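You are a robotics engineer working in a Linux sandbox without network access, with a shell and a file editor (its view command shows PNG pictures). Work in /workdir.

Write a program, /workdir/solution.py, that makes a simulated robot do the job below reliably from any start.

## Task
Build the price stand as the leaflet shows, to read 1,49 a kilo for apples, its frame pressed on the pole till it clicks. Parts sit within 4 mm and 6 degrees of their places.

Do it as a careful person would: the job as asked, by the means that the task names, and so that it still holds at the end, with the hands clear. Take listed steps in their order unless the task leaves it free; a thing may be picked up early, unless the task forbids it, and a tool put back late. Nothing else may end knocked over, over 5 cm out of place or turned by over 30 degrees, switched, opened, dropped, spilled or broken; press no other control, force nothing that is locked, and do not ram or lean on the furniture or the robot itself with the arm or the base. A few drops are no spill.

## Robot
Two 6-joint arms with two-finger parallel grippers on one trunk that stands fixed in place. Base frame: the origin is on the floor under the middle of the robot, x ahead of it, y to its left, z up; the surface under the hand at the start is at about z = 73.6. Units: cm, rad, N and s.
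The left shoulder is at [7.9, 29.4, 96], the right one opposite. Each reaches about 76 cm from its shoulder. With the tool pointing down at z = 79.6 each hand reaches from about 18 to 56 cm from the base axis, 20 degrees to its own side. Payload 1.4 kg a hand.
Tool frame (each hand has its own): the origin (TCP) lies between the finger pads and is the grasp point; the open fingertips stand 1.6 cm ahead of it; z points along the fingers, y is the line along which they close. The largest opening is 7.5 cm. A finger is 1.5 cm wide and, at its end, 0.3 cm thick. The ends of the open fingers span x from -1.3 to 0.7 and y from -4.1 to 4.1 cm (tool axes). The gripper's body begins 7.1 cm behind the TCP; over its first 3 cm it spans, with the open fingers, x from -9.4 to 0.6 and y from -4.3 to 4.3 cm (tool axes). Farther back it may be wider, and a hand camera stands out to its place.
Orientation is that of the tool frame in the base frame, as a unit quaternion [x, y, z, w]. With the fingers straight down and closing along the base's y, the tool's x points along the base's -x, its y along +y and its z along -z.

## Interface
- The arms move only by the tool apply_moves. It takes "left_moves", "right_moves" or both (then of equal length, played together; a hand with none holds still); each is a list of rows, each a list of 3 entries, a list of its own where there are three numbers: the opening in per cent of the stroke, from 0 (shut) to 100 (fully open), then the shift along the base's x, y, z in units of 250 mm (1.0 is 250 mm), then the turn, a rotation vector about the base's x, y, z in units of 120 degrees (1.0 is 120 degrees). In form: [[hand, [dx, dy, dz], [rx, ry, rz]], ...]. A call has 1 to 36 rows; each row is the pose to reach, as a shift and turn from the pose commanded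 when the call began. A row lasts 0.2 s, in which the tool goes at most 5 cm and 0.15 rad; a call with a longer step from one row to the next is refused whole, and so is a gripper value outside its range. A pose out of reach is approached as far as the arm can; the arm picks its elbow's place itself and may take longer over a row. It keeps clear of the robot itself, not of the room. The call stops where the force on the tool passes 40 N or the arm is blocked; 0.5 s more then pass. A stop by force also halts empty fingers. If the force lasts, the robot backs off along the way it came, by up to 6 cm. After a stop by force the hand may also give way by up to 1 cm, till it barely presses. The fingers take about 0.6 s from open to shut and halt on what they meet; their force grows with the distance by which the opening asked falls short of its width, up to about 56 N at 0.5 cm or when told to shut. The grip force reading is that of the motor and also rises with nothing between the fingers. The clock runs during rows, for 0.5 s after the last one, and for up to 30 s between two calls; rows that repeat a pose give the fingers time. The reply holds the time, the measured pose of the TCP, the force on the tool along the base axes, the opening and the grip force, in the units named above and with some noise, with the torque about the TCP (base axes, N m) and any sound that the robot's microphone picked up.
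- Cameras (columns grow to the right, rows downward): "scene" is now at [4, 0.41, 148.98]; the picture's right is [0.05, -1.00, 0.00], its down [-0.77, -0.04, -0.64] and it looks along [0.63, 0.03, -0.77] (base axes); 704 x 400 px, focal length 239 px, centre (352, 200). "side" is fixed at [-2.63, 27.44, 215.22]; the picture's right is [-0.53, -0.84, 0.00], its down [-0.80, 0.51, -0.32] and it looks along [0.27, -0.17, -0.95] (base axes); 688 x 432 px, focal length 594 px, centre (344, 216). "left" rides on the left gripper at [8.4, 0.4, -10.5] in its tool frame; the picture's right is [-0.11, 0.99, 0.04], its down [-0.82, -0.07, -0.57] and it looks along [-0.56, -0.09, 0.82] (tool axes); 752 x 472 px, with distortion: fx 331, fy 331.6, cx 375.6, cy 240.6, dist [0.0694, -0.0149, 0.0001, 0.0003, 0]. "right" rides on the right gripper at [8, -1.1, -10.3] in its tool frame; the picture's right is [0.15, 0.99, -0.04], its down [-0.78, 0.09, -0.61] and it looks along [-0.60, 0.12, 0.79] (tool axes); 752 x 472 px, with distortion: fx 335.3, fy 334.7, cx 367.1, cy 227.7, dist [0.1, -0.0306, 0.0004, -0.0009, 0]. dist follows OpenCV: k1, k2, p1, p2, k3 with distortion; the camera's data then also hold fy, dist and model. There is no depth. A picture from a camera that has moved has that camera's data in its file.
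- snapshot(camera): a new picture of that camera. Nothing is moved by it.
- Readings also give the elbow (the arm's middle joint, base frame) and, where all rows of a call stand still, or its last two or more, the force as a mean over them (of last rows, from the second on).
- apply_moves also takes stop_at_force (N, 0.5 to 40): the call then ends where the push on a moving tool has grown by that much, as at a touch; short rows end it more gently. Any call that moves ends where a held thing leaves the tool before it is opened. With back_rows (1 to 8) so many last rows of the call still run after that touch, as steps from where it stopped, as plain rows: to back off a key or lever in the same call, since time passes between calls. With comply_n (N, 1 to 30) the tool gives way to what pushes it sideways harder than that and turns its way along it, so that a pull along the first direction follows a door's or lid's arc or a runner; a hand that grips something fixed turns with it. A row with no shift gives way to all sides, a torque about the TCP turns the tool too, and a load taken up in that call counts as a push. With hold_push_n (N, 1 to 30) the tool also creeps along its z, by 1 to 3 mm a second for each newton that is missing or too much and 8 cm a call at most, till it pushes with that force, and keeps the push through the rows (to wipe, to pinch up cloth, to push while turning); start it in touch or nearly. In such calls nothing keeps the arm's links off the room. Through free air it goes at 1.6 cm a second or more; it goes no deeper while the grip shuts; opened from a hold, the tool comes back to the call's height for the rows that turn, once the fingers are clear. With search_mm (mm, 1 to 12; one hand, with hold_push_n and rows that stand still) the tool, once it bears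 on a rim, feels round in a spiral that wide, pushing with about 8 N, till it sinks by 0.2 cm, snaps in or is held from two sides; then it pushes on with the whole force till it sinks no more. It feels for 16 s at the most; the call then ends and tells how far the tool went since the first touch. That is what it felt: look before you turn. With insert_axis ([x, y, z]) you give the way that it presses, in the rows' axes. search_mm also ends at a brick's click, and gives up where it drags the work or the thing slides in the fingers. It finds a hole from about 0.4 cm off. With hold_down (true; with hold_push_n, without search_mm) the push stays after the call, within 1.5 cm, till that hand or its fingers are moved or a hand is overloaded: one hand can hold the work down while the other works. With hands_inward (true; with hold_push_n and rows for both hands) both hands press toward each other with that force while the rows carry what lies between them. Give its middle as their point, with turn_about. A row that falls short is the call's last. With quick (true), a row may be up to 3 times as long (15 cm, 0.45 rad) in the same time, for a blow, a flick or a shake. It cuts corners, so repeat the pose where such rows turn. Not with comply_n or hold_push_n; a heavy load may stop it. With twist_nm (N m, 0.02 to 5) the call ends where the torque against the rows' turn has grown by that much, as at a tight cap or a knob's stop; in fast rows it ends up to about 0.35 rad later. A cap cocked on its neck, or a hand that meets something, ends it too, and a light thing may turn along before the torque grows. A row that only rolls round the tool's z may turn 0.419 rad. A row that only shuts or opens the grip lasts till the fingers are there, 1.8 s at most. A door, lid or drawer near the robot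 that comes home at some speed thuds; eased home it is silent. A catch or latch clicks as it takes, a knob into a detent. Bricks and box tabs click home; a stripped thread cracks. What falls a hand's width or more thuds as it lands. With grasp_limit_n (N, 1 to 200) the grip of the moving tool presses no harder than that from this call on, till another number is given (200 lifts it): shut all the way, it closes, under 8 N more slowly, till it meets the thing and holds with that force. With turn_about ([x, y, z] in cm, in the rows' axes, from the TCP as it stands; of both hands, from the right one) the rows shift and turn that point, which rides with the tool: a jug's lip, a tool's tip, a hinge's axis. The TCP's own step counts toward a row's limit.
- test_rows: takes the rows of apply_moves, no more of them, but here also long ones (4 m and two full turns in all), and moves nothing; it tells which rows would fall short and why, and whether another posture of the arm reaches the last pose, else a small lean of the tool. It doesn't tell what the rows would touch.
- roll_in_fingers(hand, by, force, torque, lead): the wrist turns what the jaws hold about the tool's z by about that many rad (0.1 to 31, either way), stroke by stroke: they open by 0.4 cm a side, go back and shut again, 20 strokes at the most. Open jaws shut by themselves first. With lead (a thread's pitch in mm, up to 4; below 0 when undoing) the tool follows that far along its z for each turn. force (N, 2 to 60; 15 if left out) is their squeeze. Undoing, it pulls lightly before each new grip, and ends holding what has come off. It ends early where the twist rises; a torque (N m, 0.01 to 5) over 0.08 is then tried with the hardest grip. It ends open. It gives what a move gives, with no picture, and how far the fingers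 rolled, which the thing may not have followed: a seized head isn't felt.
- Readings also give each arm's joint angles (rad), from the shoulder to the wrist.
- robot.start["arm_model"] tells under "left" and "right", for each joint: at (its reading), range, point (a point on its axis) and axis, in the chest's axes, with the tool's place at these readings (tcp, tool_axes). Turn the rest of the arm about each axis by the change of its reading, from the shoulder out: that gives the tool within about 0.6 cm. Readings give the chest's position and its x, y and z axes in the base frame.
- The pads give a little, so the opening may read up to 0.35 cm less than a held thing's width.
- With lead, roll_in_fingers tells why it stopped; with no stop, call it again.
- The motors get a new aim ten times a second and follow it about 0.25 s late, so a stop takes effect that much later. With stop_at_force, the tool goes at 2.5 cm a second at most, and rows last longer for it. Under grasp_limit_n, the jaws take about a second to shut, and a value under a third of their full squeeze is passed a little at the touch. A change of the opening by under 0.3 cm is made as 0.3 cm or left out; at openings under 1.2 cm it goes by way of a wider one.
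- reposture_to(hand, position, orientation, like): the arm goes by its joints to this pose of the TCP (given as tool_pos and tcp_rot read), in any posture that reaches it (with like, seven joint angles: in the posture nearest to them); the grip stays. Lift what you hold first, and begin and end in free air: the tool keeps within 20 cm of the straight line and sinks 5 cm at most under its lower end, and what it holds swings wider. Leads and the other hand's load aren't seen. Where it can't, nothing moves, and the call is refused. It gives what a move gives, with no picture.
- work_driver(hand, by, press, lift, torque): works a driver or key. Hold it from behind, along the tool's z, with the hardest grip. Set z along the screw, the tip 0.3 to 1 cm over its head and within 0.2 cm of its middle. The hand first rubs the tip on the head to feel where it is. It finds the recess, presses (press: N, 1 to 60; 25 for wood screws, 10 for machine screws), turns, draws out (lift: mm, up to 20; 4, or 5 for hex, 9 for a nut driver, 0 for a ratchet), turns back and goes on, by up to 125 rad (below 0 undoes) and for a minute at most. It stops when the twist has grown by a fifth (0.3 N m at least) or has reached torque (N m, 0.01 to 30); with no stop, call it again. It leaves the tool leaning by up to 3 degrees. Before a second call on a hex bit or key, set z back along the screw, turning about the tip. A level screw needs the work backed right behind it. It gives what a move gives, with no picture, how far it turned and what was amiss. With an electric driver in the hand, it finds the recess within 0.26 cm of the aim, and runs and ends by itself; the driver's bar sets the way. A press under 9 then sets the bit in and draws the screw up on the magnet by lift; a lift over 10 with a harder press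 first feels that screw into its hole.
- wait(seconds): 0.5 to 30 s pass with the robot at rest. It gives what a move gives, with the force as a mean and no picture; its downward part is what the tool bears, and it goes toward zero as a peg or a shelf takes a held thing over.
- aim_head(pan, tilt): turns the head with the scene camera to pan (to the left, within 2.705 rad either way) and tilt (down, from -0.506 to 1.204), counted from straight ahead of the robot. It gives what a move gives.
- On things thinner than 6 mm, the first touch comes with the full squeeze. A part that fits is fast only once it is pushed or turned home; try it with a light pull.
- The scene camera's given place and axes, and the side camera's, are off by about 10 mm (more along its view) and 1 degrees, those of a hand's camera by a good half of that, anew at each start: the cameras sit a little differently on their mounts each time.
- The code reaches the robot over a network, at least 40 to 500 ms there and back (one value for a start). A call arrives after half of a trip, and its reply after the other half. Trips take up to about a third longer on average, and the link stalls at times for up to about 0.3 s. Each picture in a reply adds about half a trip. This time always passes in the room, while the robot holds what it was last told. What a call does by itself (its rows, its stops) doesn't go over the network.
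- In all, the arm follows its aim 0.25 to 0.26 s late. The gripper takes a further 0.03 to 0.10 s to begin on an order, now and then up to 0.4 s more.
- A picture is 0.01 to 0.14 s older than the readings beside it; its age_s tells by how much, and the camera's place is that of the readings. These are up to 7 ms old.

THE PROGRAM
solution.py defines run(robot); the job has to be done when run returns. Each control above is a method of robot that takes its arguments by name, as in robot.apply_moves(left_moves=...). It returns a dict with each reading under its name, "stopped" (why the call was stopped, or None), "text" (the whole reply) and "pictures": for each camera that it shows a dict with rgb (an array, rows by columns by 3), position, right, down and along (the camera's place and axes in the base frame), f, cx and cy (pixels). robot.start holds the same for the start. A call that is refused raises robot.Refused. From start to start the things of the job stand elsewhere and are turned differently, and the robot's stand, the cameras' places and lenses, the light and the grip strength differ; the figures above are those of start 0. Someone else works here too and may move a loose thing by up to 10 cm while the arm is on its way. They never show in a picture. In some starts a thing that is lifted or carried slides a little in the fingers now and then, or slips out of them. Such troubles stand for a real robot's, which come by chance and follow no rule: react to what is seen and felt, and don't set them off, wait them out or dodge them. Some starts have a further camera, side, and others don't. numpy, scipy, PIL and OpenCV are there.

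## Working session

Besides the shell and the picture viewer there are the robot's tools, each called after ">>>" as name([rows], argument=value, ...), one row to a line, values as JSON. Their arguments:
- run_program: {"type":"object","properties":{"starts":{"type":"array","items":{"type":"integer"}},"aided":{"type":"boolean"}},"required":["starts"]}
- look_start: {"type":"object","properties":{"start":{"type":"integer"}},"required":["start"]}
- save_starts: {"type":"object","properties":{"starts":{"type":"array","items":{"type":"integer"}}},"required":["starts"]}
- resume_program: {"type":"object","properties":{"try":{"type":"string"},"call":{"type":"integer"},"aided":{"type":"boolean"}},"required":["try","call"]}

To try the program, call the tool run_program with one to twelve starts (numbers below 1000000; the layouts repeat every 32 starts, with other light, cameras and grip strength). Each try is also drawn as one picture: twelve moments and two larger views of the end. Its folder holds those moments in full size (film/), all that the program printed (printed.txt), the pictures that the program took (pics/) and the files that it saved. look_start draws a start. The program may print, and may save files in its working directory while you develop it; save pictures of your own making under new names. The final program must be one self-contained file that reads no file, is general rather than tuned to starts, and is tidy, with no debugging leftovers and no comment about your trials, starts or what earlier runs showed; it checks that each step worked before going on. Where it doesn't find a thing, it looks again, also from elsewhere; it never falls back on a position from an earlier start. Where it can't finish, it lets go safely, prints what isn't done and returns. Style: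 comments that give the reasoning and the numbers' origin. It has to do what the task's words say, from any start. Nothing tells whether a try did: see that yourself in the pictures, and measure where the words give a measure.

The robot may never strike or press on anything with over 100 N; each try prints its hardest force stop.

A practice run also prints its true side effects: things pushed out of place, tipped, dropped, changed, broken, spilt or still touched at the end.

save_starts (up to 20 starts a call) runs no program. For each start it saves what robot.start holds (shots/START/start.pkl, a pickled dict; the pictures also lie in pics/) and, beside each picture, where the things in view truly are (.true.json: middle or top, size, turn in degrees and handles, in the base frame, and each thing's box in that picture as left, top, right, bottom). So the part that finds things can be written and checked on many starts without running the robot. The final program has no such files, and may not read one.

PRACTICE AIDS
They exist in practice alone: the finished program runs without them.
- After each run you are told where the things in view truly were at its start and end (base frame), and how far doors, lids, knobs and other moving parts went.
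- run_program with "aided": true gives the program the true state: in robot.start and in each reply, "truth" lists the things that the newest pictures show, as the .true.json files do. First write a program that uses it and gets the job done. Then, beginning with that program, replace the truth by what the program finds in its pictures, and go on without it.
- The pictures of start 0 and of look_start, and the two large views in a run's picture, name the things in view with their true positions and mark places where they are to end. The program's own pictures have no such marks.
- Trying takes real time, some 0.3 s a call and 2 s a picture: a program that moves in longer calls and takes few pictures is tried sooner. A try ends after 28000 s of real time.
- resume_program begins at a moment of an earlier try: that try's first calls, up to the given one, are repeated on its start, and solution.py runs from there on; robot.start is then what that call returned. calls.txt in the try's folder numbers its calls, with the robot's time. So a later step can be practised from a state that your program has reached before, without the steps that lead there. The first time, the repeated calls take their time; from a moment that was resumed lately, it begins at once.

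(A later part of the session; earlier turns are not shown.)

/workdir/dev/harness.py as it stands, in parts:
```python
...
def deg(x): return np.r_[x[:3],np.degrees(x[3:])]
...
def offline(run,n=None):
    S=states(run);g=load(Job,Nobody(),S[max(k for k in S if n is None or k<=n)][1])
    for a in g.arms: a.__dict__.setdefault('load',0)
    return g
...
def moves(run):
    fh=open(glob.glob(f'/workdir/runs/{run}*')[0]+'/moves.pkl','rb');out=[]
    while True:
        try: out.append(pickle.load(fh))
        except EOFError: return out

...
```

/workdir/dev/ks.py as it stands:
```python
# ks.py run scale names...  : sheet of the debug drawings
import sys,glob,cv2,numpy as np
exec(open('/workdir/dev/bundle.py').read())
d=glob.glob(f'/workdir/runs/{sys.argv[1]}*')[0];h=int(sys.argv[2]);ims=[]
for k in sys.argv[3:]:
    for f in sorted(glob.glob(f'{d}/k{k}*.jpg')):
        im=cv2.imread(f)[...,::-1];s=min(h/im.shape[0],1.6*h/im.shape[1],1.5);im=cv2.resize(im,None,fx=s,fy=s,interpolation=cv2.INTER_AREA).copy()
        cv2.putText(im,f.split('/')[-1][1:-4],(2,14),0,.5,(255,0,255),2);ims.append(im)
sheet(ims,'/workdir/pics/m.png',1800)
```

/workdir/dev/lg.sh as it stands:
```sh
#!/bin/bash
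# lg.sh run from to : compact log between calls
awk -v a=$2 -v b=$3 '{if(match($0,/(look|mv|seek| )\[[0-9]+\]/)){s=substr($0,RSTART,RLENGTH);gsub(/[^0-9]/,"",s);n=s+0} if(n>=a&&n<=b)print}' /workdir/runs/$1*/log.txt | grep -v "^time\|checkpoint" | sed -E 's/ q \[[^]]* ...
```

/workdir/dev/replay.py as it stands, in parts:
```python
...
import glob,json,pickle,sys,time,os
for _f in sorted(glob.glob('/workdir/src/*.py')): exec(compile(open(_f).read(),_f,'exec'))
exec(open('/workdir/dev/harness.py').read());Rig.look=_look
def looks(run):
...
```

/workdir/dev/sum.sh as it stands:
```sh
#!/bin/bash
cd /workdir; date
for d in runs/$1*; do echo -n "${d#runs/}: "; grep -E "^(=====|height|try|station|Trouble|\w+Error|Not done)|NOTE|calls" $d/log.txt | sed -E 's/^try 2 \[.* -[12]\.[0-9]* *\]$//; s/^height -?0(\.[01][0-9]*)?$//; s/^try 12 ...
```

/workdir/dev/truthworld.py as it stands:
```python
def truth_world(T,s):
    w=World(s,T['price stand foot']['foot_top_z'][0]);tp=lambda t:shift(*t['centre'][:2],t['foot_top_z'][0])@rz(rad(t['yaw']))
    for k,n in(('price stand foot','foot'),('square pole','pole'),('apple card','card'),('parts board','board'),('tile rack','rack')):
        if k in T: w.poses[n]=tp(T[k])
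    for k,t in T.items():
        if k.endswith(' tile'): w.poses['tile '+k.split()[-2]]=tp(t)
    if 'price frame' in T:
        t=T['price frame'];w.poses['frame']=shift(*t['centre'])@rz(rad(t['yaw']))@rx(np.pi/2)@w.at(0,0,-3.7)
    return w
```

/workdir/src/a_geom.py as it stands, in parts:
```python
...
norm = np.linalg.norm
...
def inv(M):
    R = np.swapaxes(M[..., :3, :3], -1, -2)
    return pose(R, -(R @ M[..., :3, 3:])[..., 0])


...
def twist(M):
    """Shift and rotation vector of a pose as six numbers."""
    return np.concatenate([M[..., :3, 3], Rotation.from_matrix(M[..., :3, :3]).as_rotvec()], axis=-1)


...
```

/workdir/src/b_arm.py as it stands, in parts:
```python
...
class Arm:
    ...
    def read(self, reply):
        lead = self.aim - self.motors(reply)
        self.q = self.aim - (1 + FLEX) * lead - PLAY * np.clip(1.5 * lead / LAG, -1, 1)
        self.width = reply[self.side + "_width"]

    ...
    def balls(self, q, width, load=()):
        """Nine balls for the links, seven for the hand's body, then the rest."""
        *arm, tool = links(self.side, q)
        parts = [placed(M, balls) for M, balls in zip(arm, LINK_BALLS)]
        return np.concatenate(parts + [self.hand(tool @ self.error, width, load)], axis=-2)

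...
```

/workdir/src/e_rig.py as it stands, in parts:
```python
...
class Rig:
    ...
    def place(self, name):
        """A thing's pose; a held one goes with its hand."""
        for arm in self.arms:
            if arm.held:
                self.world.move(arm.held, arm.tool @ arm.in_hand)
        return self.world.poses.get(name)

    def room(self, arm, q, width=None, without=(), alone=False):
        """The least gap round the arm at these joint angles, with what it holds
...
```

```bash
cd /workdir && for p in "039_start131 18 28" "039_start132 18 27" "039_start133 60 70" "039_start137 168 180" "039_start139 60 69" "039_start139 78 86" "040_start181 84 117"; do echo "## $p"; dev/lg.sh $p 150 | grep -v cand; done
```

```text
## 039_start131 18 28
 look[18] l foot:0.8 dl[0.0 -0.0 0.0 0.1 0.0 -0.1] d_foot[0. 0.0 0. 0.0 -0. -0.0]
 mv[19] l trace 3.7 miss [-0.0 0.2 -0.1] F [-4.4, 3.0, 1.5]
 look[20] l foot:0.8 dl[0.0 0. 0.0 -0.1 0.0 0.0] d_foot[-0.0 -0. -0. -0.0 0. 0.0]
 mv[21] l settle 0.2 miss [-0.1 -0.0 -0.0] F [-3.0, 1.5, 0.2]
 mv[22] l settle 0.2 miss [0.1 -0.0 0.3] F [-4.6, 2.4, 0.5]
 mv[23] l settle 0.3 miss [0. -0.0 0.0] F [1.0, -0.9, 0.8]
 mv[24] l grip 0.0 miss [-0. -0.0 -0.0] F [-0.1, 2.0, 3.0]
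 mv[25] l trace 4.0 miss [-0.3 0.2 -0.1] F [0.7, 0.2, -11.6]
 look[26] l foot:0.8 dl[-0. -0. 0. 0. -0. -0.] d_foot[0.0 0.0 0.0 0.3 0.0 0.1]
 [27] apply_moves: NOTE ['stopped in row 8 (left hand): the held thing left the tool; the commanded pose is now the measured one']
Trouble with the foot: the left arm was stopped (stopped in row 8 (left hand): the held thing left the tool; the commanded pose is now the measured on
## 039_start132 18 27
 mv[18] r trace 3.3 miss [-0.0 -0.4 -0.0] F [-3.1, -2.9, 0.9]
 look[19] r foot:0.8 dr[-0.0 0.0 0.0 -0.0 -0.0 0.0] d_foot[0.0 0.0 -0. 0. -0.0 -0.0]
 mv[20] r settle 0.3 miss [-0.1 0.0 -0.0] F [-0.3, 0.0, -0.1]
 mv[21] r settle 0.2 miss [-0.2 0. -0.1] F [2.8, 0.6, 0.6]
 mv[22] r settle 0.3 miss [0.0 0.0 -0.] F [0.4, 0.1, -0.1]
 mv[23] r grip 0.0 miss [0.0 -0.0 0.0] F [0.0, -1.5, -0.2]
 mv[24] r trace 4.0 miss [-0.5 -0.3 -0.5] F [-0.4, -0.4, -11.5]
 look[25] r foot:0.7 dr[-0. 0. 0. -0. -0. 0.] d_foot[-0.0 -0.0 0.0 0.2 0.1 -0.4]
 [26] apply_moves: NOTE ['stopped in row 9 (right hand): the held thing left the tool; the commanded pose is now the measured one']
Trouble with the foot: the right arm was stopped (stopped in row 9 (right hand): the held thing left the tool; the commanded pose is now the measured 
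## 039_start133 60 70
 look[60] l frame:0.8 dl[0.1 -0.2 -0.0 0.3 0.4 -0.3] d_frame[0.0 -0.0 -0.1 0.0 0.3 -0.1]
 mv[61] l trace 2.9 miss [0.0 0.0 0.0] F [0.0, 1.2, 1.4]
 look[62] l frame:0.8 dl[-0.0 0.0 0.0 -0.1 -0.2 0.0] d_frame[-0.0 0.0 0.0 -0.7 -0.1 -0.6]
 mv[63] l trace 3.4 miss [-0.0 -0.0 -0.] F [1.2, -0.2, 1.6]
 look[64] l frame:0.7 dl[0.0 -0.0 -0.0 -0.0 0.0 -0.0] d_frame[0.1 -0.0 -0.0 -0.1 0.1 0.1]
 mv[65] l settle 0.2 miss [0.0 0.1 0.0] F [-0.5, -0.6, 0.9]
 mv[66] l grip 0.0 miss [-0.0 -0.0 -0.] F [-0.1, -0.3, 0.9]
 mv[67] l trace 3.0 miss [-0.0 -0.1 -0.0] F [0.0, 0.4, -3.4]
 look[68] l frame:0.7 dl[0. -0. -0. 0. 0. -0.] d_frame[-0.0 0.1 0.1 -0.2 0.6 -0.7]
 [69] apply_moves: NOTE ['stopped in row 9 (left hand): the held thing left the tool; the commanded pose is now the measured one']
Trouble with the frame: the left arm was stopped (stopped in row 9 (left hand): the held thing left the tool; the commanded pose is now the measured o
## 039_start137 168 180
 mv[168] r travel 25.2 miss [0.1 -0.0 0.0] F [1.7, 1.4, 0.3]
 look[169] r rack:0.7 nine:0.7 kilo:0.7 six:0.8 seven:0.8 dr[-0.1 0.2 -0.1 -0.6 0.3 0.2] d_tile nine[-0.0 -0.2 -0. -0.5 0.0 4.3]
 mv[170] r trace 2.8 miss [-0.0 -0.0 -0.0] F [0.3, 1.0, 1.1]
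 look[171] r rack:0.7 nine:0.7 kilo:0.8 six:0.7 seven:0.8 dr[0.0 -0. -0. 0.1 0.2 -0.0] d_tile nine[0.0 -0.0 0. -1.6 -0.0 -3.5]
 mv[172] r settle 0.4 miss [0.1 -0.0 0.0] F [-3.2, -0.4, 0.0]
 mv[173] r trace 3.5 miss [-0.1 0.0 -0.0] F [-0.8, -0.1, 1.8]
 look[174] r rack:0.7 nine:0.7 kilo:0.8 six:0.7 seven:0.8 dr[-0.0 0.0 -0.0 -0.0 -0.1 0.0] d_tile nine[-0.0 -0.0 -0. 0.2 -0.0 -0.6]
 mv[175] r grip 0.0 miss [0.0 -0.0 0.] F [0.3, 1.0, 0.3]
 mv[176] r trace 3.0 miss [-0.0 0. -0.0] F [-0.4, 0.0, -1.9]
 look[177] r nine:0.8 rack:0.7 kilo:0.8 six:0.8 seven:0.0 dr[-0.0 -0.0 -0.0 0.0 0.1 -0.0] d_tile nine[0.0 -0.0 0.0 -0.1 -0.4 0.0]
 [178] apply_moves: NOTE ['stopped in row 8 (right hand): the held thing left the tool; the commanded pose is now the measured one']
Trouble with the tile nine: the right arm was stopped (stopped in row 8 (right hand): the held thing left the tool; the commanded pose is now the meas
## 039_start139 60 69
 mv[60] l trace 1.8 miss [-0.2 -0.0 -0.2] F [-3.3, 3.0, 1.0]
 look[61] l foot:0.7 dl[0. -0.0 0. 0.0 0.0 0.0] d_foot[-0.0 -0.0 -0. -0. 0. 0.1]
 mv[62] l trace 3.4 miss [-0.0 0.2 -0.0] F [-3.4, 2.8, 0.6]
 look[63] l foot:0.8 dl[0.0 -0. 0.0 -0.0 -0.0 0.0] d_foot[-0.0 0.0 0. -0.0 -0. 0.1]
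 mv[64] l settle 0.3 miss [0.0 0.1 0.0] F [-1.9, 1.4, 0.3]
 mv[65] l settle 0.2 miss [-0.0 -0.0 0.0] F [0.2, -0.5, 1.0]
 mv[66] l settle 0.1 miss [0.0 -0.0 0.] F [0.1, 0.0, -0.3]
 mv[67] l grip 0.0 miss [-0. -0.0 -0.0] F [-0.8, -0.9, 0.7]
 [68] apply_moves: NOTE ['stopped in row 8 (left hand): the held thing left the tool; the commanded pose is now the measured one']
Trouble with the foot: the left arm was stopped (stopped in row 8 (left hand): the held thing left the tool; the commanded pose is now the measured on
## 039_start139 78 86
 look[78] l foot:0.8 dl[-0.0 -0.0 -0.0 0.1 -0.1 -0.0] d_foot[-0.0 -0.0 -0. -0.0 0.0 0.1]
 mv[79] l settle 0.3 miss [0.1 0.0 0.0] F [-2.4, 1.9, 0.6]
 mv[80] l trace 3.5 miss [0.0 -0.0 -0.1] F [-4.2, 2.7, 1.3]
 look[81] l foot:0.8 dl[0. 0.0 -0. 0.1 -0.1 -0.0] d_foot[0.0 0.0 0. -0. -0. 0.1]
 mv[82] l grip 0.0 miss [0.0 0.0 0.0] F [-1.1, 1.1, 0.0]
 mv[83] l trace 4.0 miss [-0.0 0.0 0.0] F [0.3, -1.5, -11.6]
 look[84] l foot:0.8 dl[0. -0. 0. 0. -0. 0.] d_foot[0.0 0.0 0.0 0.1 -0.1 0.0]
 [85] apply_moves: NOTE ['stopped in row 13 (left hand): the held thing left the tool; the commanded pose is now the measured one']
Trouble with the foot: the left arm was stopped (stopped in row 13 (left hand): the held thing left the tool; the commanded pose is now the measured o
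## 040_start181 84 117
 look[84] l S[0.8] frame:0.8 dl[0. -0. -0. -0. -0. -0.] d_frame[0.0 -0.0 0.0 -0.0 -0.0 0.1]
 mv[85] r travel 55.0 miss [-0.0 0.0 -0.] F [0.9, -1.3, 2.2]
 look[87] r+l S[0.6, 0.6] frame:0.60/0.8 dr[0.0 -0.5 0.1 1.1 -0.1 -0.9] dl[-0.1 -0.1 -0.5 0.2 -0.0 -0.0] d_frame[0.0 0.5 0.1 -0.2 0.0 -0.0]
 mv[88] r trace 3.3 miss [-0.2 -1.4 -1.8] F [-2.6, -7.4, -2.0]
 look[90] r+l S[0.37, 0.2] frame:0.37/0.8 dr[0. 0. 0. 0. 0. 0.] dl[0. 0. 0. 0. 0. 0.] d_frame[0. 0. 0. 0. 0. 0.]
Trouble with the frame: the frame can't be seen where expected
===== frame
 mv[91] l grip 0.0 miss [-0.2 0.8 -0.7] F [1.6, 3.7, 0.2]
 mv[92] r trace 5.0 miss [-0. 0.0 0.3] F [1.1, -0.5, -1.9]
 mv[93] r travel 54.3 miss [0.1 0.0 -0.0] F [-1.0, 2.0, -2.5]
 mv[94] l travel 42.7 miss [-0.0 -0.2 -0.3] F [-2.6, -2.0, -2.8]
 seek[96] foot scene True 0.5s table
 seek[96] board scene True 0.7s table
 seek[96] rack scene True 1.2s table
 [97] apply_moves: NOTE ['heard: thud', 'stopped in row 21 (left hand): the held thing left the tool; the commanded pose is now the measured one']
Trouble with the frame: the left arm was stopped (stopped in row 21 (left hand): the held thing left the tool; the commanded pose is now the measured 
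===== frame
 mv[100] l grip 0.0 miss [0. 0. 0.] F [-1.1, 0.3, 0.6]
 mv[101] l travel 42.9 miss [0.1 0.2 0.0] F [-0.3, -0.3, -2.7]
 seek[103] foot scene True 0.6s table
 seek[103] board scene True 0.7s table
 seek[103] rack scene True 1.3s table
 seek[103] frame scene True 0.5s table
 mv[104] r travel 46.6 miss [0.2 0.1 -0.1] F [-1.2, -1.5, 1.3]
 look[105] r S[0.6] foot:0.6 board:0.6 rack:0.5 dr[-0.1 -0.1 0.0 0.4 -0.1 0.4]
 seek[105] frame right True 0.7s table
 mv[106] r travel 8.8 miss [-0.0 -0.0 -0.0] F [1.8, 2.4, -1.0]
 look[107] r S[0.7] frame:0.7 dr[0.3 -0.2 0.1 0.2 0.2 0.0] d_frame[-0.1 -0.1 0.0 -0.5 0.1 -0.1]
 mv[108] r trace 2.9 miss [0.2 0.0 0.0] F [-1.4, -1.7, 1.5]
 look[109] r S[0.7] frame:0.7 dr[-0.0 -0.0 0.0 0.0 -0.0 -0.] d_frame[-0.0 -0.0 -0.1 0.1 -0.1 0.1]
 mv[110] r trace 3.3 miss [-0.1 -0.1 -0.1] F [-2.8, -1.4, 1.1]
 look[111] r S[0.7] frame:0.7 dr[0. -0. 0.0 0.0 0.0 0.0] d_frame[-0. -0.0 -0.0 0.1 -0.3 -0.0]
 mv[112] r settle 0.3 miss [-0.0 0.0 -0.0] F [-0.1, -0.5, -2.3]
 mv[113] r grip 0.0 miss [0.0 0.0 0.0] F [-0.3, 0.3, 1.0]
 mv[114] r trace 3.0 miss [-0.3 -0.1 -0.3] F [0.1, 0.0, -3.5]
 look[115] r S[0.7] frame:0.7 dr[-0. 0. -0. -0. 0. 0.] d_frame[-0.0 -0.0 0.2 0.2 0.2 0.0]
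 [116] apply_moves: NOTE ['stopped in row 7 (right hand): the held thing left the tool; the commanded pose is now the measured one']
Trouble with the frame: the right arm was stopped (stopped in row 7 (right hand): the held thing left the tool; the commanded pose is now the measured
===== frame
```

```bash
cd /workdir && dev/sum.sh 039 | sed -E 's/\[[0-9]+\] +\[.stopped in row[^!]*! the [a-z]* arm was stopped[^|]*/SLIP /g' | cut -c1-420; dev/lg.sh 039_start139 8 60 150 | grep -v "cand\|mv\[\|seek\|figure" | head -30
```

```text
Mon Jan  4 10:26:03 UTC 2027
039_start130: |su |fo |po try 2 [-0.04 -0.1 -0.99] |fr |on |fo |ni |ki |ca time 759 calls 273 
039_start131: |su |fo  SLIP |po try 2 [ 0.33 0.21 -0.2 ] try 2 [ 0.51 -0.99 -0.03] |fr |on try 2 [0.01 0.37 0.92] |fo |ni |ki |ca height 1.96 ! the card sits 2.0 cm too high time 1054 calls 369 
039_start132: |su |fo  SLIP |po |fr |on try 2 [-0.51 0.49 0.7 ] try 2 [-0.88 0.49 0.74] try 2 [-0.99 0.51 0.75] ! the tile one doesn't go in try 2 [ 0.02 -0.06 -0.56] |fo |ni |ki ! the tile kilo can't be seen where expected try 2 [-0.01 -0.02 -0.92] ! the tile kilo can't be seen where expected ! the tile kilo can't be seen where expected ! the tile kilo can't be seen where expected Not done: tile kilo, card time 1102
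039_start133: |su |fo |po |fr ! no hand can reach the frame ! no hand can reach the frame  SLIP |on |fo |ni |ki |ca ! no hand can reach the card ! no hand can reach the card time 935 calls 308 
039_start134: |su |fo |po |fr try 17 |on try 2 [ 0.1 -0.12 -0.96] |fo |ni |ki |ca time 838 calls 281 
039_start135: |su |fo |po |fr try 2 [ 0.05 -0.09 -0.97] try 17 |on |fo |ni |ki |ca try 2 [-0.33 -0.38 1.04] try 2 [-0.28 -0.4 1.16] ! the card doesn't go in time 1122 calls 316 
039_start136: |su |fo |po |fr |on |fo |ni |ki try 2 [0.36 0.46 0.72] try 2 [0.36 0.41 0.65] try 2 [0.38 0.42 0.66] |ca time 929 calls 302 
039_start137: |su |fo |po |fr |on |fo |ni  SLIP 
039_start138: |su ! the tile nine can't be told from the others |fo |po |fr |on |fo |ni |ki |ca time 824 calls 291 
039_start139: |su ! the tile kilo can't be told from the others ! the tile nine can't be told from the others |fo  SLIP |po |fr ! no hand can reach the frame ! no hand can reach the frame ! no hand can reach the frame ! no hand can reach the frame Not done: frame, tile one, tile four, tile nine, tile kilo, card time 483 calls 172 
039_start141: |su |fo |po |fr |on |fo |ni |ki |ca try 2 [-0.42 -0.46 0.44] try 2 [ 0.35 -0.63 0.71] try 2 [-0.27 0.43 -0.59] ! the card doesn't go in ! the card can't change hands ! the card can't change hands ! the card can't change hands Not done: card time 982 calls 319 
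039_start142: |su |fo |po |fr ! the frame can't be seen where expected |on |fo |ni |ki |ca time 898 calls 286 
 look[8] l board:0.6 dl[0.1 -0.1 0.1 1.0 -0.4 1.3] d_board[-0.0 0.0 0. 0.0 -0.0 0.1]
 look[10] r rack:0.7 dr[-0.4 -0.7 -0.6 0.0 -4.8 -1.8] d_rack[-0.1 0.0 -0. -0. -0.0 -0.3]
 look[14] r foot:0.9 board:0.6 rack:0.5 dr[0.4 -0.6 0.5 4.1 6.9 1.0]
 look[16] r foot:0.8 board:0.6 rack:0.4 dr[0.0 -0.0 0.2 0.1 0.3 -0.2]
 look[18] r foot:0.9 board:0.0 rack:0.5 dr[-0.4 0.0 -0.1 -0.2 -0.8 1.4]
 look[20] r foot:0.9 board:0.0 rack:0.5 dr[0.0 0.0 -0.1 0.0 0.3 0.2]
 look[22] r foot:0.9 board:0.6 rack:0.4 dr[0.5 -0.0 0.0 0.2 0.8 -1.6]
 look[24] r foot:0.9 board:0.7 rack:0.5 dr[-0.3 0.0 -0.1 0.1 -1.3 0.9]
Trouble with the survey: the tile kilo can't be told from the others
calibrated [0.9 0.9] [-0.0 -0.0 -0. -0.1 0.1 -0.0]
calibrated [0.8 0.8] [-0. 0. -0. 0.0 0.0 0.0]
 look[32] l board:0.7 dl[0.6 -0.1 -0.0 1.3 -0.9 1.3] d_board[-0.0 0.0 -0. 0. -0.0 0.1]
 look[34] r rack:0.7 dr[-0.0 -0.8 -0.7 0.1 -4.7 -1.8] d_rack[-0.0 0.0 0. -0.0 0.0 -0.2]
 look[37] r foot:0.9 board:0.8 rack:0.6 dr[0.4 -0.3 0.2 4.0 6.0 0.4]
 look[39] r foot:0.9 board:0.7 rack:0.6 dr[-0.0 0.0 0.1 0.0 -0.9 -0.3]
 look[41] r foot:0.9 board:0.7 rack:0.6 dr[-0.0 -0. -0.0 -0.0 0.0 0.0]
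 look[43] r foot:0.9 board:0.7 rack:0.6 dr[-0.0 -0. -0.0 -0.0 0.1 -0.0]
 look[45] r foot:0.9 board:0.7 rack:0.6 dr[0.0 -0.0 0. 0.2 0.0 0.0]
 look[47] r foot:0.9 board:0.7 rack:0.7 dr[-0.1 0.0 -0.0 0.0 -1.2 -0.0]
Trouble with the survey: the tile nine can't be told from the others
calibrated [0.9 0.9] [-0.0 -0.0 -0. -0.1 0.1 -0.0]
calibrated [0.8 0.9] [-0.0 0.0 -0.0 0.0 0.1 -0.0]
 look[54] l board:0.7 dl[-0.0 0.1 0.2 0.9 -0.6 0.9] d_board[0.0 -0.0 -0. 0.0 -0. 0.2]
 look[56] r rack:0.7 dr[-0.6 -0.4 -0.5 0.0 -4.9 -2.] d_rack[-0.0 -0.0 -0. 0. 0.0 -0.3]
===== foot
 look[59] l foot:0.8 dl[-0.0 0.3 0.3 -0.6 0.5 0.3] d_foot[0.1 -0.1 -0. -0. -0.0 0.1]
```

```bash
cd /workdir && cat dev/ed.py; cat dev/rp.py; cat dev/replay.py; cat > /tmp/a.py <<'E'
import glob
exec(''.join(open(f).read() for f in sorted(glob.glob('/workdir/src/*.py')))+open('/workdir/dev/harness.py').read())
g=offline('040_start181',88)
M={m[0]:m for m in moves('040_start181')}
m=M[88];r,l=g.right,g.left
print(m[2],m[3][-1],m[4],m[5],l.q,sep='\n')
for q in (m[2],m[3][-1],m[4]):
    a=r.balls(q,r.width);b=l.balls(l.q,l.width,g.world.balls('frame',l.in_hand))
    D=norm(a[:,None,:3]-b[None,:,:3],axis=2)-a[:,None,3]-b[None,:,3]
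    print([(np.unravel_index(k,D.shape),round(D.ravel()[k],1)) for k in np.argsort(D.ravel())[:4]].__repr__().replace('np.int64','').replace('np.float64',''), D[:16,:16].min(),np.unravel_index(D[:16,:16].argmin(),(16,16)))
    print('frame',[round(float(g.world.room(a[i:i+1],only=['frame'])),1) for i in range(9,20)])
print(deg(twist(inv(g.place('frame'))@r.tool)),deg(twist(inv(g.place('frame'))@l.tool)))
E
python3 /tmp/a.py; python3 dev/ks.py 040_start181 420 087 090
```

```text
def sub(f,a,b,n=1):
    s=open('/workdir/src/'+f).read();assert a in s,(f,a);open('/workdir/src/'+f,'w').write(s.replace(a,b) if n==0 else s.replace(a,b,n))
def cut(f,a,b,new):
    "replace from the start of a up to (not including) b"
    s=open('/workdir/src/'+f).read();i=s.index(a);j=s.index(b,i+1) if b else len(s);open('/workdir/src/'+f,'w').write(s[:i]+new+s[j:])
def app(f,t): open('/workdir/src/'+f,'a').write(t)
exec(open('dev/replay.py').read());ims=[]
for a in sys.argv[1:]:
    r,n=a.split(':');rec=looks('*'+r)[int(n)];t=time.time();g=again(rec);f=g.last
    print(a,g.shares,'%.0fs'%(time.time()-t),' '.join(f'{n.split()[-1]}:'+'/'.join(f'{f.quality(n,v)[0]:.2f}' for v in f.views) for n in rec[3]),*([(inv(f.poses[rec[4][1]])@f.poses[rec[4][0]])[:3,3]] if len(rec[4])==2 else []))
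    for v in f.views: im=draw(f,v,2,True);s=min(380/im.shape[0],600/im.shape[1]);ims.append(cv2.resize(im,None,fx=s,fy=s,interpolation=cv2.INTER_AREA))
sheet(ims,width=1800)
# offline replay of recorded looks
import glob,json,pickle,sys,time,os
for _f in sorted(glob.glob('/workdir/src/*.py')): exec(compile(open(_f).read(),_f,'exec'))
exec(open('/workdir/dev/harness.py').read());Rig.look=_look
def looks(run):
    d=glob.glob(f'/workdir/runs/{run}*')[0];out={};fh=open(d+'/looks.pkl','rb')
    files=sorted((f for f in glob.glob(d+'/pics/*.png') if not f.split('/')[-1].startswith('000_')),key=lambda f:int(f.split('/')[-1].split('_')[0]))
    calls=[int(l.split()[0]) for l in open(d+'/calls.txt') if 'snapshot' in l];pic=dict(zip(calls[::-1],files[::-1]))
    while True:
        try: r=pickle.load(fh)
        except EOFError: break
        out[r[0]+len(r[2])]=(*r,pic)
    return out
class Player:
    Refused=Exception;start={}
    def __init__(s,n,pic): s.n=n;s.pic=pic
    def snapshot(s,camera):
        s.n+=1;f=s.pic[s.n];assert camera in f.split('/')[-1],(camera,f);p=json.load(open(f[:-3]+'json'));p['rgb']=cv2.imread(f)[...,::-1]
        return dict(pictures={camera:p})
def state(rec):
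    n,b,sides,names,focus,kw,pic=rec;g=load(Job,Player(n,pic),b)
    return g,[getattr(g,s) for s in sides],names,focus
def again(rec):
    g,arms,names,focus=state(rec)
    try: g.look(arms,names,focus,**rec[5])
    except Trouble as e: print('TROUBLE',e)
    return g
[ 1.2  -0.48  2.08  0.52  0.34  1.09]
[ 1.19 -0.38  2.04  0.42  0.29  1.11]
[ 1.19 -0.4   2.06  0.49  0.31  1.1 ]
[ 1.18 -0.37  2.02  0.39  0.27  1.13]
[-0.65 -0.64  2.26  0.72  0.46  0.02]
[(((17), (99)), (1.3)), (((17), (101)), (1.6)), (((16), (99)), (1.8)), (((19), (99)), (1.8))] 12.14726348466128 (np.int64(11), np.int64(12))
frame [9.0, 9.0, 8.3, 7.6, 6.7, 9.0, 9.0, 1.5, 1.3, 2.2, 1.8]
[(((19), (101)), (1.1)), (((16), (97)), (1.2)), (((17), (97)), (1.4)), (((18), (97)), (1.5))] 9.329540499800178 (np.int64(11), np.int64(12))
frame [7.3, 6.5, 6.3, 4.8, 4.6, 9.0, 9.0, 1.1, 1.1, 1.3, 1.1]
[(((17), (95)), (-0.0)), (((16), (95)), (-0.0)), (((17), (97)), (0.5)), (((16), (97)), (0.5))] 10.256153631905729 (np.int64(11), np.int64(12))
frame [7.6, 7.3, 6.5, 5.5, 4.7, 9.0, 9.0, -0.1, -0.3, 0.7, 0.2]
[   0.7    -2.4     9.29    3.93 -159.13    5.53] [  -5.97    0.98    4.89  -10.7   122.79 -121.94]
```

View /workdir/pics/m.png

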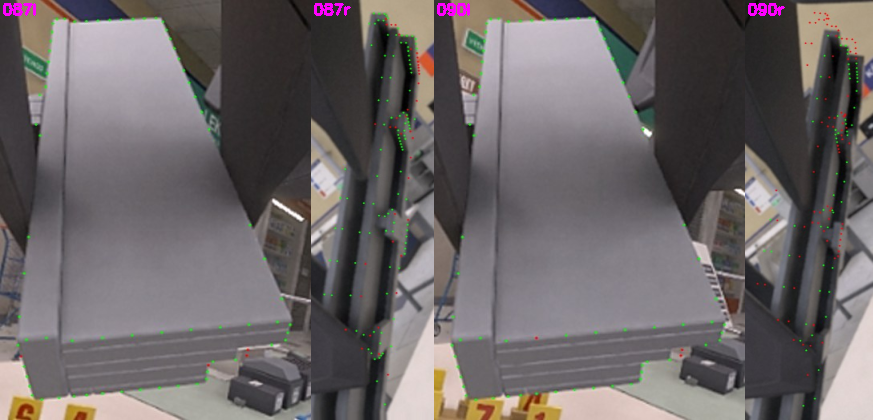

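```bash
cd /workdir && cat >> /tmp/a.py <<'E'
print(r.balls(m[4],r.width)[:17]);print([round(float(g.world.room(r.balls(m[4],r.width)[i:i+1],without=['frame'])),1) for i in range(17)]);print(r.width,r.opening,r.lag)
for n in (85,88,91,92): print(n,M[n][1],'q0',M[n][2],'goal',M[n][3][-1],'q',M[n][4],'aim',M[n][5])
E
python3 /tmp/a.py | tail -25; ls runs/040_start181/pics | sed -n 20,40p | tr '\n' ' '; grep -n snapshot runs/040_start181/calls.txt | awk '{print NR": "$1}' | sed -n 22,34p | tr '\n' ' '
```

```text
[   0.7    -2.4     9.29    3.93 -159.13    5.53] [  -5.97    0.98    4.89  -10.7   122.79 -121.94]
[[  4.88 -32.82 107.99   5.  ]
 [  3.88 -35.34 114.44   5.5 ]
 [  3.04 -37.47 122.33   7.5 ]
 [  5.75 -30.64 125.66   5.5 ]
 [  7.95 -25.09 125.09   5.  ]
 [ 10.15 -19.54 124.53   5.  ]
 [ 12.17 -14.45 124.01   5.5 ]
 [ 14.45  -8.71 119.93   5.  ]
 [ 15.32  -6.51 123.51   5.2 ]
 [ 17.18  -6.8  117.24   4.5 ]
 [ 17.35  -5.58 112.68   3.2 ]
 [ 16.7   -2.56 115.21   3.2 ]
 [ 21.54  -6.99 115.42   3.2 ]
 [ 20.89  -3.96 117.95   3.2 ]
 [  8.72  -2.49 108.28   2.6 ]
 [ 12.03  -3.16 110.75   1.5 ]
 [ 21.18   4.87 108.2    0.27]]
[6.0, 9.0, 9.0, 9.0, 9.0, 9.0, 7.7, 7.0, 7.2, 9.0, 9.0, 9.0, 9.0, 9.0, 3.1, 7.5, 9.0]
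4.7 4.722790986454542 [[-0.01 -0.04 -0.03 -0.03 -0.03 -0.02]
 [ 0.01  0.03  0.02  0.02  0.02  0.03]]
85 right q0 [-0.85  0.    1.59  1.2   0.   -0.  ] goal [ 1.2  -0.48  2.09  0.51  0.34  1.09] q [ 1.2  -0.48  2.08  0.52  0.34  1.09] aim [ 1.21 -0.47  2.11  0.49  0.36  1.08]
88 right q0 [ 1.2  -0.48  2.08  0.52  0.34  1.09] goal [ 1.19 -0.38  2.04  0.42  0.29  1.11] q [ 1.19 -0.4   2.06  0.49  0.31  1.1 ] aim [ 1.18 -0.37  2.02  0.39  0.27  1.13]
91 left q0 [-0.65 -0.64  2.26  0.72  0.46  0.02] goal [-0.65 -0.64  2.26  0.72  0.46  0.02] q [-0.65 -0.65  2.27  0.75  0.42  0.02] aim [-0.65 -0.65  2.26  0.71  0.46  0.03]
92 right q0 [ 1.19 -0.4   2.06  0.49  0.31  1.1 ] goal [ 1.27 -0.51  2.    0.68  0.38  1.15] q [ 1.27 -0.51  2.    0.68  0.37  1.15] aim [ 1.28 -0.53  1.98  0.7   0.4   1.17]
018_right.png 021_right.json 021_right.png 024_right.json 024_right.png 027_right.json 027_right.png 030_right.json 030_right.png 032_right.json 032_right.png 036_right.json 036_right.png 041_right.json 041_right.png 044_right.json 044_right.png 050_right.json 050_right.png 056_left.json 056_left.png 22: 57:57 23: 58:58 24: 64:64 25: 65:65 26: 70:70 27: 71:71 28: 74:74 29: 76:76 30: 78:78 31: 82:82 32: 84:84 33: 86:86 34: 87:87 
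```

```bash
cd /workdir && grep -n "===== card" runs/040_start182/log.txt | head -1; awk '/===== card/{f=1} f' runs/040_start182/log.txt | grep -v "cand\|^time\|checkpoint" | sed -E 's/ q \[[^]]*\]//; s/([0-9]\.[0-9])[0-9]([] ])/\1\2/g; s/ +/ /g; s/\[ /[/g; s/ \]/]/g; s/ doubt\[[^]]*\] [0-9.]+s//' | cut -c1-200 | sed -n 12,42p; for d in runs/040*; do echo -n "${d#runs/} "; awk '/===== card/{f=1} f' $d/log.txt | grep -B1 -A1 "^try" | sed -E 's/ q \[[^]]*\]//; s/ +/ /g' | grep -v "^try\|^--" | tr '\n' ' ' | cut -c1-260; echo; done
```

```text
438:===== card
 mv[279] l settle 0.2 miss [-0.0 -0.0 -0.2] F [1.0, 0.5, -0.9]
 mv[280] l settle 0.2 miss [0.1 0.0 0.3] F [1.8, 0.6, 0.1]
 mv[281] l settle 0.4 miss [-0.0 0. -0.0] F [-2.8, -1.0, 0.0]
 mv[282] l grip 0.0 miss [0.0 -0. -0.0] F [0.5, 0.4, 1.3]
 mv[283] l trace 3.5 miss [-0.0 -0.1 -0.1] F [0.9, 0.3, -3.0]
 look[284] l S[0.7] card:0.7 board:0.7 dl[-0.0 0.0 -0.0 0.0 0.3 -0.] d_card[-0.1 0.0 0.1 -0.0 0.7 -0.1]
 mv[285] l travel 51.5 miss [0.0 -0.0 -0.2] F [1.6, -1.2, -1.1]
 mv[286] r travel 37.0 miss [-0.2 -0.0 0.3] F [0.5, -0.4, 1.0]
 look[288] l+r S[0.6, 0.5] foot:0.79/0.0 pole:0.63/0.0 frame:0.62/0.0 one:0.46/0.0 four:0.53/0.0 nine:0.51/0.0 kilo:0.56/0.0 card:0.84/0.6 dl[0.0 0.1 -0.0 -1.4 0.7 -0.3] dr[0.2 0.2 -0.6 -0.0 0.1 -0.3]
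off [-0.2 0.9 10.0 3.7 5.4 3.6]
 mv[289] l trace 2.3 miss [0.0 0.1 -0.3] F [2.5, -3.8, 1.5]
 look[291] l+r S[0.6] foot:0.80/0.0 pole:0.60/0.0 frame:0.64/0.7 one:0.43/0.0 four:0.57/0.0 nine:0.54/0.0 kilo:0.60/0.0 card:0.81/0.6 dl[0.0 0.1 0.1 -0.2 -0.3 -0.0] dr[0.0 0.0 -0. 0.0 0.0 -0.0] d_card
off [-0.9 0.4 7.3 0.3 5.5 0.3]
 mv[292] l settle 0.6 miss [0.1 0.0 0.1] F [-0.7, 0.9, -1.9]
 mv[293] l settle 0.2 miss [-0.0 -0.0 -0.0] F [-2.4, 2.5, -2.6]
 mv[294] l settle 0.0 miss [-0.0 -0.0 -0.0] F [-1.2, 2.0, -2.3]
 mv[297] l trace 4.4 miss [-0.0 0.3 0.9] F [1.5, -2.0, 6.4]
 look[299] l+r S[0.58, 0.5] foot:0.81/0.0 pole:0.63/0.0 frame:0.63/0.6 one:0.63/0.0 four:0.60/0.0 nine:0.63/0.0 kilo:0.70/0.0 card:0.73/0.5 dl[0.0 0.0 0.1 0.5 -0.3 -0.3] dr[0.0 0. -0. 0.0 -0.1 -0.0] d
off [-0.2 0.0 3.7 -0.5 -0.0 -0.6]
try 2 [-0.2 0.0 -1.4]
 mv[300] l trace 4.1 miss [0.3 -0.8 3.8] F [-3.0, 4.3, 16.9]
 mv[301] l grip 0.0 miss [0.0 0.0 -0.0] F [-1.2, 1.8, 4.0]
 mv[302] l grip 0.0 miss [-0.0 -0.0 -0.] F [0.3, 0.1, -0.4]
 mv[303] l trace 5.0 miss [-0.1 -0.1 0.1] F [-0.8, -0.2, -1.8]
 look[305] l+r S[0.22, 0.2] foot:0.00/0.4 pole:0.00/0.4 frame:0.78/0.6 card:0.24/0.2 one:0.00/0.4 four:0.00/0.5 nine:0.82/0.3 kilo:0.92/0.4 dl[0. 0. 0. 0. 0. 0.] dr[0. 0. 0. 0. 0. 0.] d_card[0. 0. 0. 
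Trouble with the card: the card can't be seen where expected
===== card
 mv[306] l travel 56.2 miss [-0.1 -0.0 -0.1] F [2.4, 2.3, 2.3]
 mv[307] r travel 36.9 miss [-0.1 0.0 -0.1] F [-1.7, 1.4, -2.0]
 seek[309] foot scene True 1.2s table
 seek[309] board scene True 0.6s table
040_start171 
040_start172 off [-0.03 0.01 2.18 0.94 0.18 0.03]  mv[305] l trace 2.6 miss [-0.09 0.01 0.2 ] F [0.4, -3.4, 2.8] 

040_start175 
040_start176 off [ 0.02 -0.16 2.63 0.44 -0.05 0.1 ]  mv[291] l trace 3.0 miss [-0.07 -0.09 0.41] F [0.5, -2.6, 3.1] 

040_start177 
040_start178 off [-0.22 0.03 2.19 -0.52 0.38 -0.23]  mv[283] l trace 2.6 miss [0.04 0.04 0.2 ] F [0.9, 0.2, 7.8] 

040_start179 off [-0.26 -0.03 3.26 -0.71 5.58 -0.82]  mv[353] l trace 3.7 miss [-0.01 0.05 0.39] F [1.9, -2.1, 2.1] 

040_start180 off [-0.11 0. 2.49 -0.29 0.28 0.07]  mv[303] l trace 2.9 miss [0.03 0.09 0.3 ] F [0.2, 0.2, 2.9] 

040_start181 off [-0.22 0.13 2.2 0.14 1.28 -0.58]  mv[356] l trace 2.6 miss [-0.16 0.05 0.5 ] F [2.1, -2.3, 3.0] 

040_start182 off [-0.25 0.02 3.71 -0.56 -0.04 -0.61]  mv[300] l trace 4.1 miss [ 0.31 -0.8 3.88] F [-3.0, 4.3, 16.9] off [-0.2 0.05 2.42 0.16 1.61 -0.1 ]  mv[371] l trace 2.9 miss [-0.12 0.24 0.4 ] F [0.3, -1.0, 3.8] 

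040_start183 
040_start184 off [-0.07 -0.03 2. 0.1 0.28 -0.02]  mv[264] l trace 2.4 miss [-0.07 -0.04 0.23] F [1.1, -1.1, 0.6] 
```

```bash
cd /workdir && cat dev/sv3.py; cat dev/lib.py | head -40; dev/lg.sh 040_start179 0 12 170 | grep -v "mv\[" | grep -v "cand \(foot\|leaflet\|frame\|board\|card\|pole\)" | head -60
```

```text
# offline replay of the survey's second half
exec(open('dev/replay.py').read())
SC={int(k):v for k,v in json.load(open('/workdir/dev/scales.json')).items()}
def truth(s):
    T={}
    for f in sorted(glob.glob(f'/workdir/shots/{s}/pics/*.true.json')):
        for t in json.load(open(f))['things']: T[t['name']]=t
    return T
Survey.seek=_seek
if '-v' not in sys.argv: Survey.note=lambda *a:None
class Stop(Exception): pass
def stop(s,*a): raise Stop(a[0] if isinstance(a[0],str) else 'close')
Survey.find=Survey.close_up=stop
def pic(f): p=json.load(open(f[:-3]+'json'));p['rgb']=cv2.imread(f)[...,::-1];return View(p)
def prepare(r):
    L=looks('*start'+r);k=sorted(L)[:2];g=again(L[k[1]]);P=L[k[1]][-1]
    views={'scene':pic(P[max(c for c in P if c<k[0])]),L[k[0]][2][0]:pic(P[k[0]]),L[k[1]][2][0]:pic(P[k[1]])}
    return g,views,{L[c][3][0]:getattr(g,L[c][2][0]) for c in k}
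if __name__=='__main__':
  for r in [a for a in sys.argv[1:] if a[0]!='-']:
    g,views,eyes=prepare(r);labs=[]
    Survey.figure=lambda s,*a:(labs.append(_figure(s,*a)),labs[-1])[1]
    try: g.find_parts(views,eyes);end='ok'
    except (Stop,Trouble) as e: end=str(e)
    T=truth(int(r)%32);w=g.world;out=[]
    key={'foot':'price stand foot','pole':'square pole','card':'apple card','frame':'price frame'}
    off=np.mean([w.poses[n][:2,3]-T[k]['centre'][:2] for n,k in(('board','parts board'),('rack','tile rack'))],0);off=np.r_[off,w.table-T['parts board']['foot_top_z'][0]]
    for n in w.poses:
        if n in key or 'tile' in n:
            e=min((w.middle(n)-off-t['centre'] for k,t in T.items() if (k==key[n] if n in key else k.endswith('tile'))),key=norm)
            if norm(e)>.6: out.append(f'{n}{e.round(1)}')
    print(r,'scale %.3f/%.3f'%(w.scale,SC[int(r)%32]),end,labs,*out,flush=True)
    pickle.dump((dumps(g),views),open(f'/tmp/sv{r}.pkl','wb'))
import glob,json,pickle,sys,time,os
for _f in sorted(glob.glob('/workdir/src/*.py')): exec(compile(open(_f).read(),_f,'exec'))
np.set_printoptions(precision=2,suppress=True,linewidth=180)
SC={int(k):v for k,v in json.load(open('/workdir/dev/scales.json')).items()}
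exec(open('/workdir/dev/bundle.py').read())
def truth(s):
    T={}
    for f in sorted(glob.glob(f'/workdir/shots/{s}/pics/*.true.json')):
        for t in json.load(open(f))['things']: T[t['name']]=t
    return T
def start(s): return pickle.load(open(f'/workdir/shots/{s}/start.pkl','rb'))
class Fake:
    def __init__(s,st): s.start=st
exec(open('/workdir/dev/truthworld.py').read())
def data(s): return pickle.load(open(sorted(glob.glob(f'/workdir/runs/*_start{s}/data.pkl'))[-1],'rb'))
===== survey
calibrated [0.9 0.9] [-0. 0. -0. -0. 0. -0.0]
calibrated [0.9 0.9] [0.0 0.0 -0.0 0.0 -0.0 0.0]
 seek[6] foot scene True 0.4s table
 seek[6] board scene True 1.6s table
 cand rack [47.2 -21.2 73.5] yaw -120 up 1.0 col 0.6 edge 0.50
 cand rack [47.3 -21.3 73.5] yaw -120 up 1.0 col 0.6 edge 0.50
 cand rack [47.3 -21.4 73.5] yaw -119 up 1.0 col 0.6 edge 0.47
 cand rack [50.8 -23.8 73.5] yaw -122 up 1.0 col 0.6 edge 0.39
 cand rack [47.8 -21.7 73.5] yaw -116 up 1.0 col 0.7 edge 0.39
 cand rack [54.3 -20.6 73.6] yaw -28 up 1.0 col 0.5 edge 0.19
 seek[6] rack scene True 1.0s table
 seek[6] foot scene True 0.7s table
 seek[6] board scene True 1.2s table
 cand rack [49.2 -21.6 73.5] yaw -120 up 1.0 col 0.7 edge 0.52
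 cand rack [48.5 -21.3 73.5] yaw -119 up 1.0 col 0.7 edge 0.53
 cand rack [48.4 -21.1 73.5] yaw -120 up 1.0 col 0.6 edge 0.57
 cand rack [48.4 -21.1 73.5] yaw -120 up 1.0 col 0.6 edge 0.58
 cand rack [49.2 -21.6 73.5] yaw -119 up 1.0 col 0.7 edge 0.51
 cand rack [48.4 -21.1 73.6] yaw -120 up 1.0 col 0.6 edge 0.57
 cand rack [48.4 -21.1 73.6] yaw -120 up 1.0 col 0.6 edge 0.57
 seek[6] rack scene True 2.0s table
 seek[6] leaflet scene True 1.1s table
 seek[6] frame scene True 1.0s table
 look[8] l S[0.6] board:0.6 dl[-1.8 0.1 0.2 1.6 -0.4 -2.9] d_board[0.0 -0.2 0. 0.0 0.0 -0.1]
 look[10] r S[0.7] rack:0.7 dr[0.1 1.6 -0.4 -0.3 -1.4 1.6] d_rack[0.1 0. -0. 0.0 0. 0.7]
 seek[10] leaflet scene True 4.3s table
 seek[10] frame scene True 2.0s table
 seek[10] card left True 2.2s board
 seek[10] pole left True 3.3s board
 cand tile 1 [46.9 -14.6 74.4] yaw -118 up 1.0 col 0.7 edge 0.45
 cand tile 1 [47.4 -14.8 74.4] yaw -88 up 1.0 col 0.6 edge 0.39
 cand tile 1 [46.9 -14.6 74.4] yaw -120 up 1.0 col 0.7 edge 0.43
 cand tile 1 [48.6 -18.3 74.4] yaw -28 up -0.0 col 0.8 edge 0.66
 cand tile 1 [53.6 -15.0 74.8] yaw 151 up 0.0 col 0.5 edge 0.46
 cand tile 1 [46.5 -14.4 74.4] yaw -101 up -0.0 col 0.6 edge 0.47
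 cand tile 1 [46.5 -14.5 74.4] yaw -120 up 1.0 col 0.7 edge 0.45
 seek[10] tile 1 right True 3.1s rack
 cand tile 2 [44.1 -21. 74.4] yaw -123 up 1.0 col 0.8 edge 0.58
 cand tile 2 [44.1 -21. 74.4] yaw -129 up 1.0 col 0.8 edge 0.55
 cand tile 2 [44.1 -21. 74.5] yaw -113 up 1.0 col 0.8 edge 0.52
 cand tile 2 [45.0 -25.2 74.5] yaw 154 up 0.0 col 0.7 edge 0.37
 cand tile 2 [47.6 -20.4 74.5] yaw 153 up -0.0 col 0.7 edge 0.74
 cand tile 2 [43.7 -20.0 74.6] yaw -123 up -0.0 col 0.7 edge 0.59
 cand tile 2 [43.7 -20.7 74.4] yaw -123 up 0.9 col 0.7 edge 0.59
 seek[10] tile 2 right True 3.1s rack
 cand tile 3 [40.4 -26.7 74.4] yaw -119 up 1.0 col 0.7 edge 0.47
 cand tile 3 [41.2 -27.8 74.4] yaw -170 up 1.0 col 0.6 edge 0.34
 cand tile 3 [41. -27.4 74.4] yaw -175 up 1.0 col 0.6 edge 0.23
 cand tile 3 [39.9 -26.6 74.6] yaw -140 up 0.0 col 0.6 edge 0.44
 cand tile 3 [43.9 -30.8 74.4] yaw -134 up -0.0 col 0.6 edge 0.47
 cand tile 3 [43.3 -31.9 74.7] yaw -161 up 0.0 col 0.7 edge 0.22
 cand tile 3 [40. -26.4 74.5] yaw -118 up 1.0 col 0.7 edge 0.46
 seek[10] tile 3 right True 3.2s rack
 cand tile 4 [53.4 -18.3 74.4] yaw -120 up 1.0 col 0.7 edge 0.44
 cand tile 4 [55.3 -19.2 73.5] yaw -89 up 1.0 col 0.7 edge 0.43
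 cand tile 4 [54.1 -18.6 74.4] yaw -92 up 1.0 col 0.7 edge 0.40
 cand tile 4 [54.5 -18.4 73.8] yaw -117 up 0.0 col 0.7 edge 0.57
 cand tile 4 [59.4 -20.9 73.7] yaw -116 up -0.0 col 0.7 edge 0.59
 cand tile 4 [53.5 -18.3 75.3] yaw -113 up 0.0 col 0.7 edge 0.63
```

```bash
cd /workdir && python3 dev/ks.py 040_start179 520 010r 010sr
```

```text
(no output)
```

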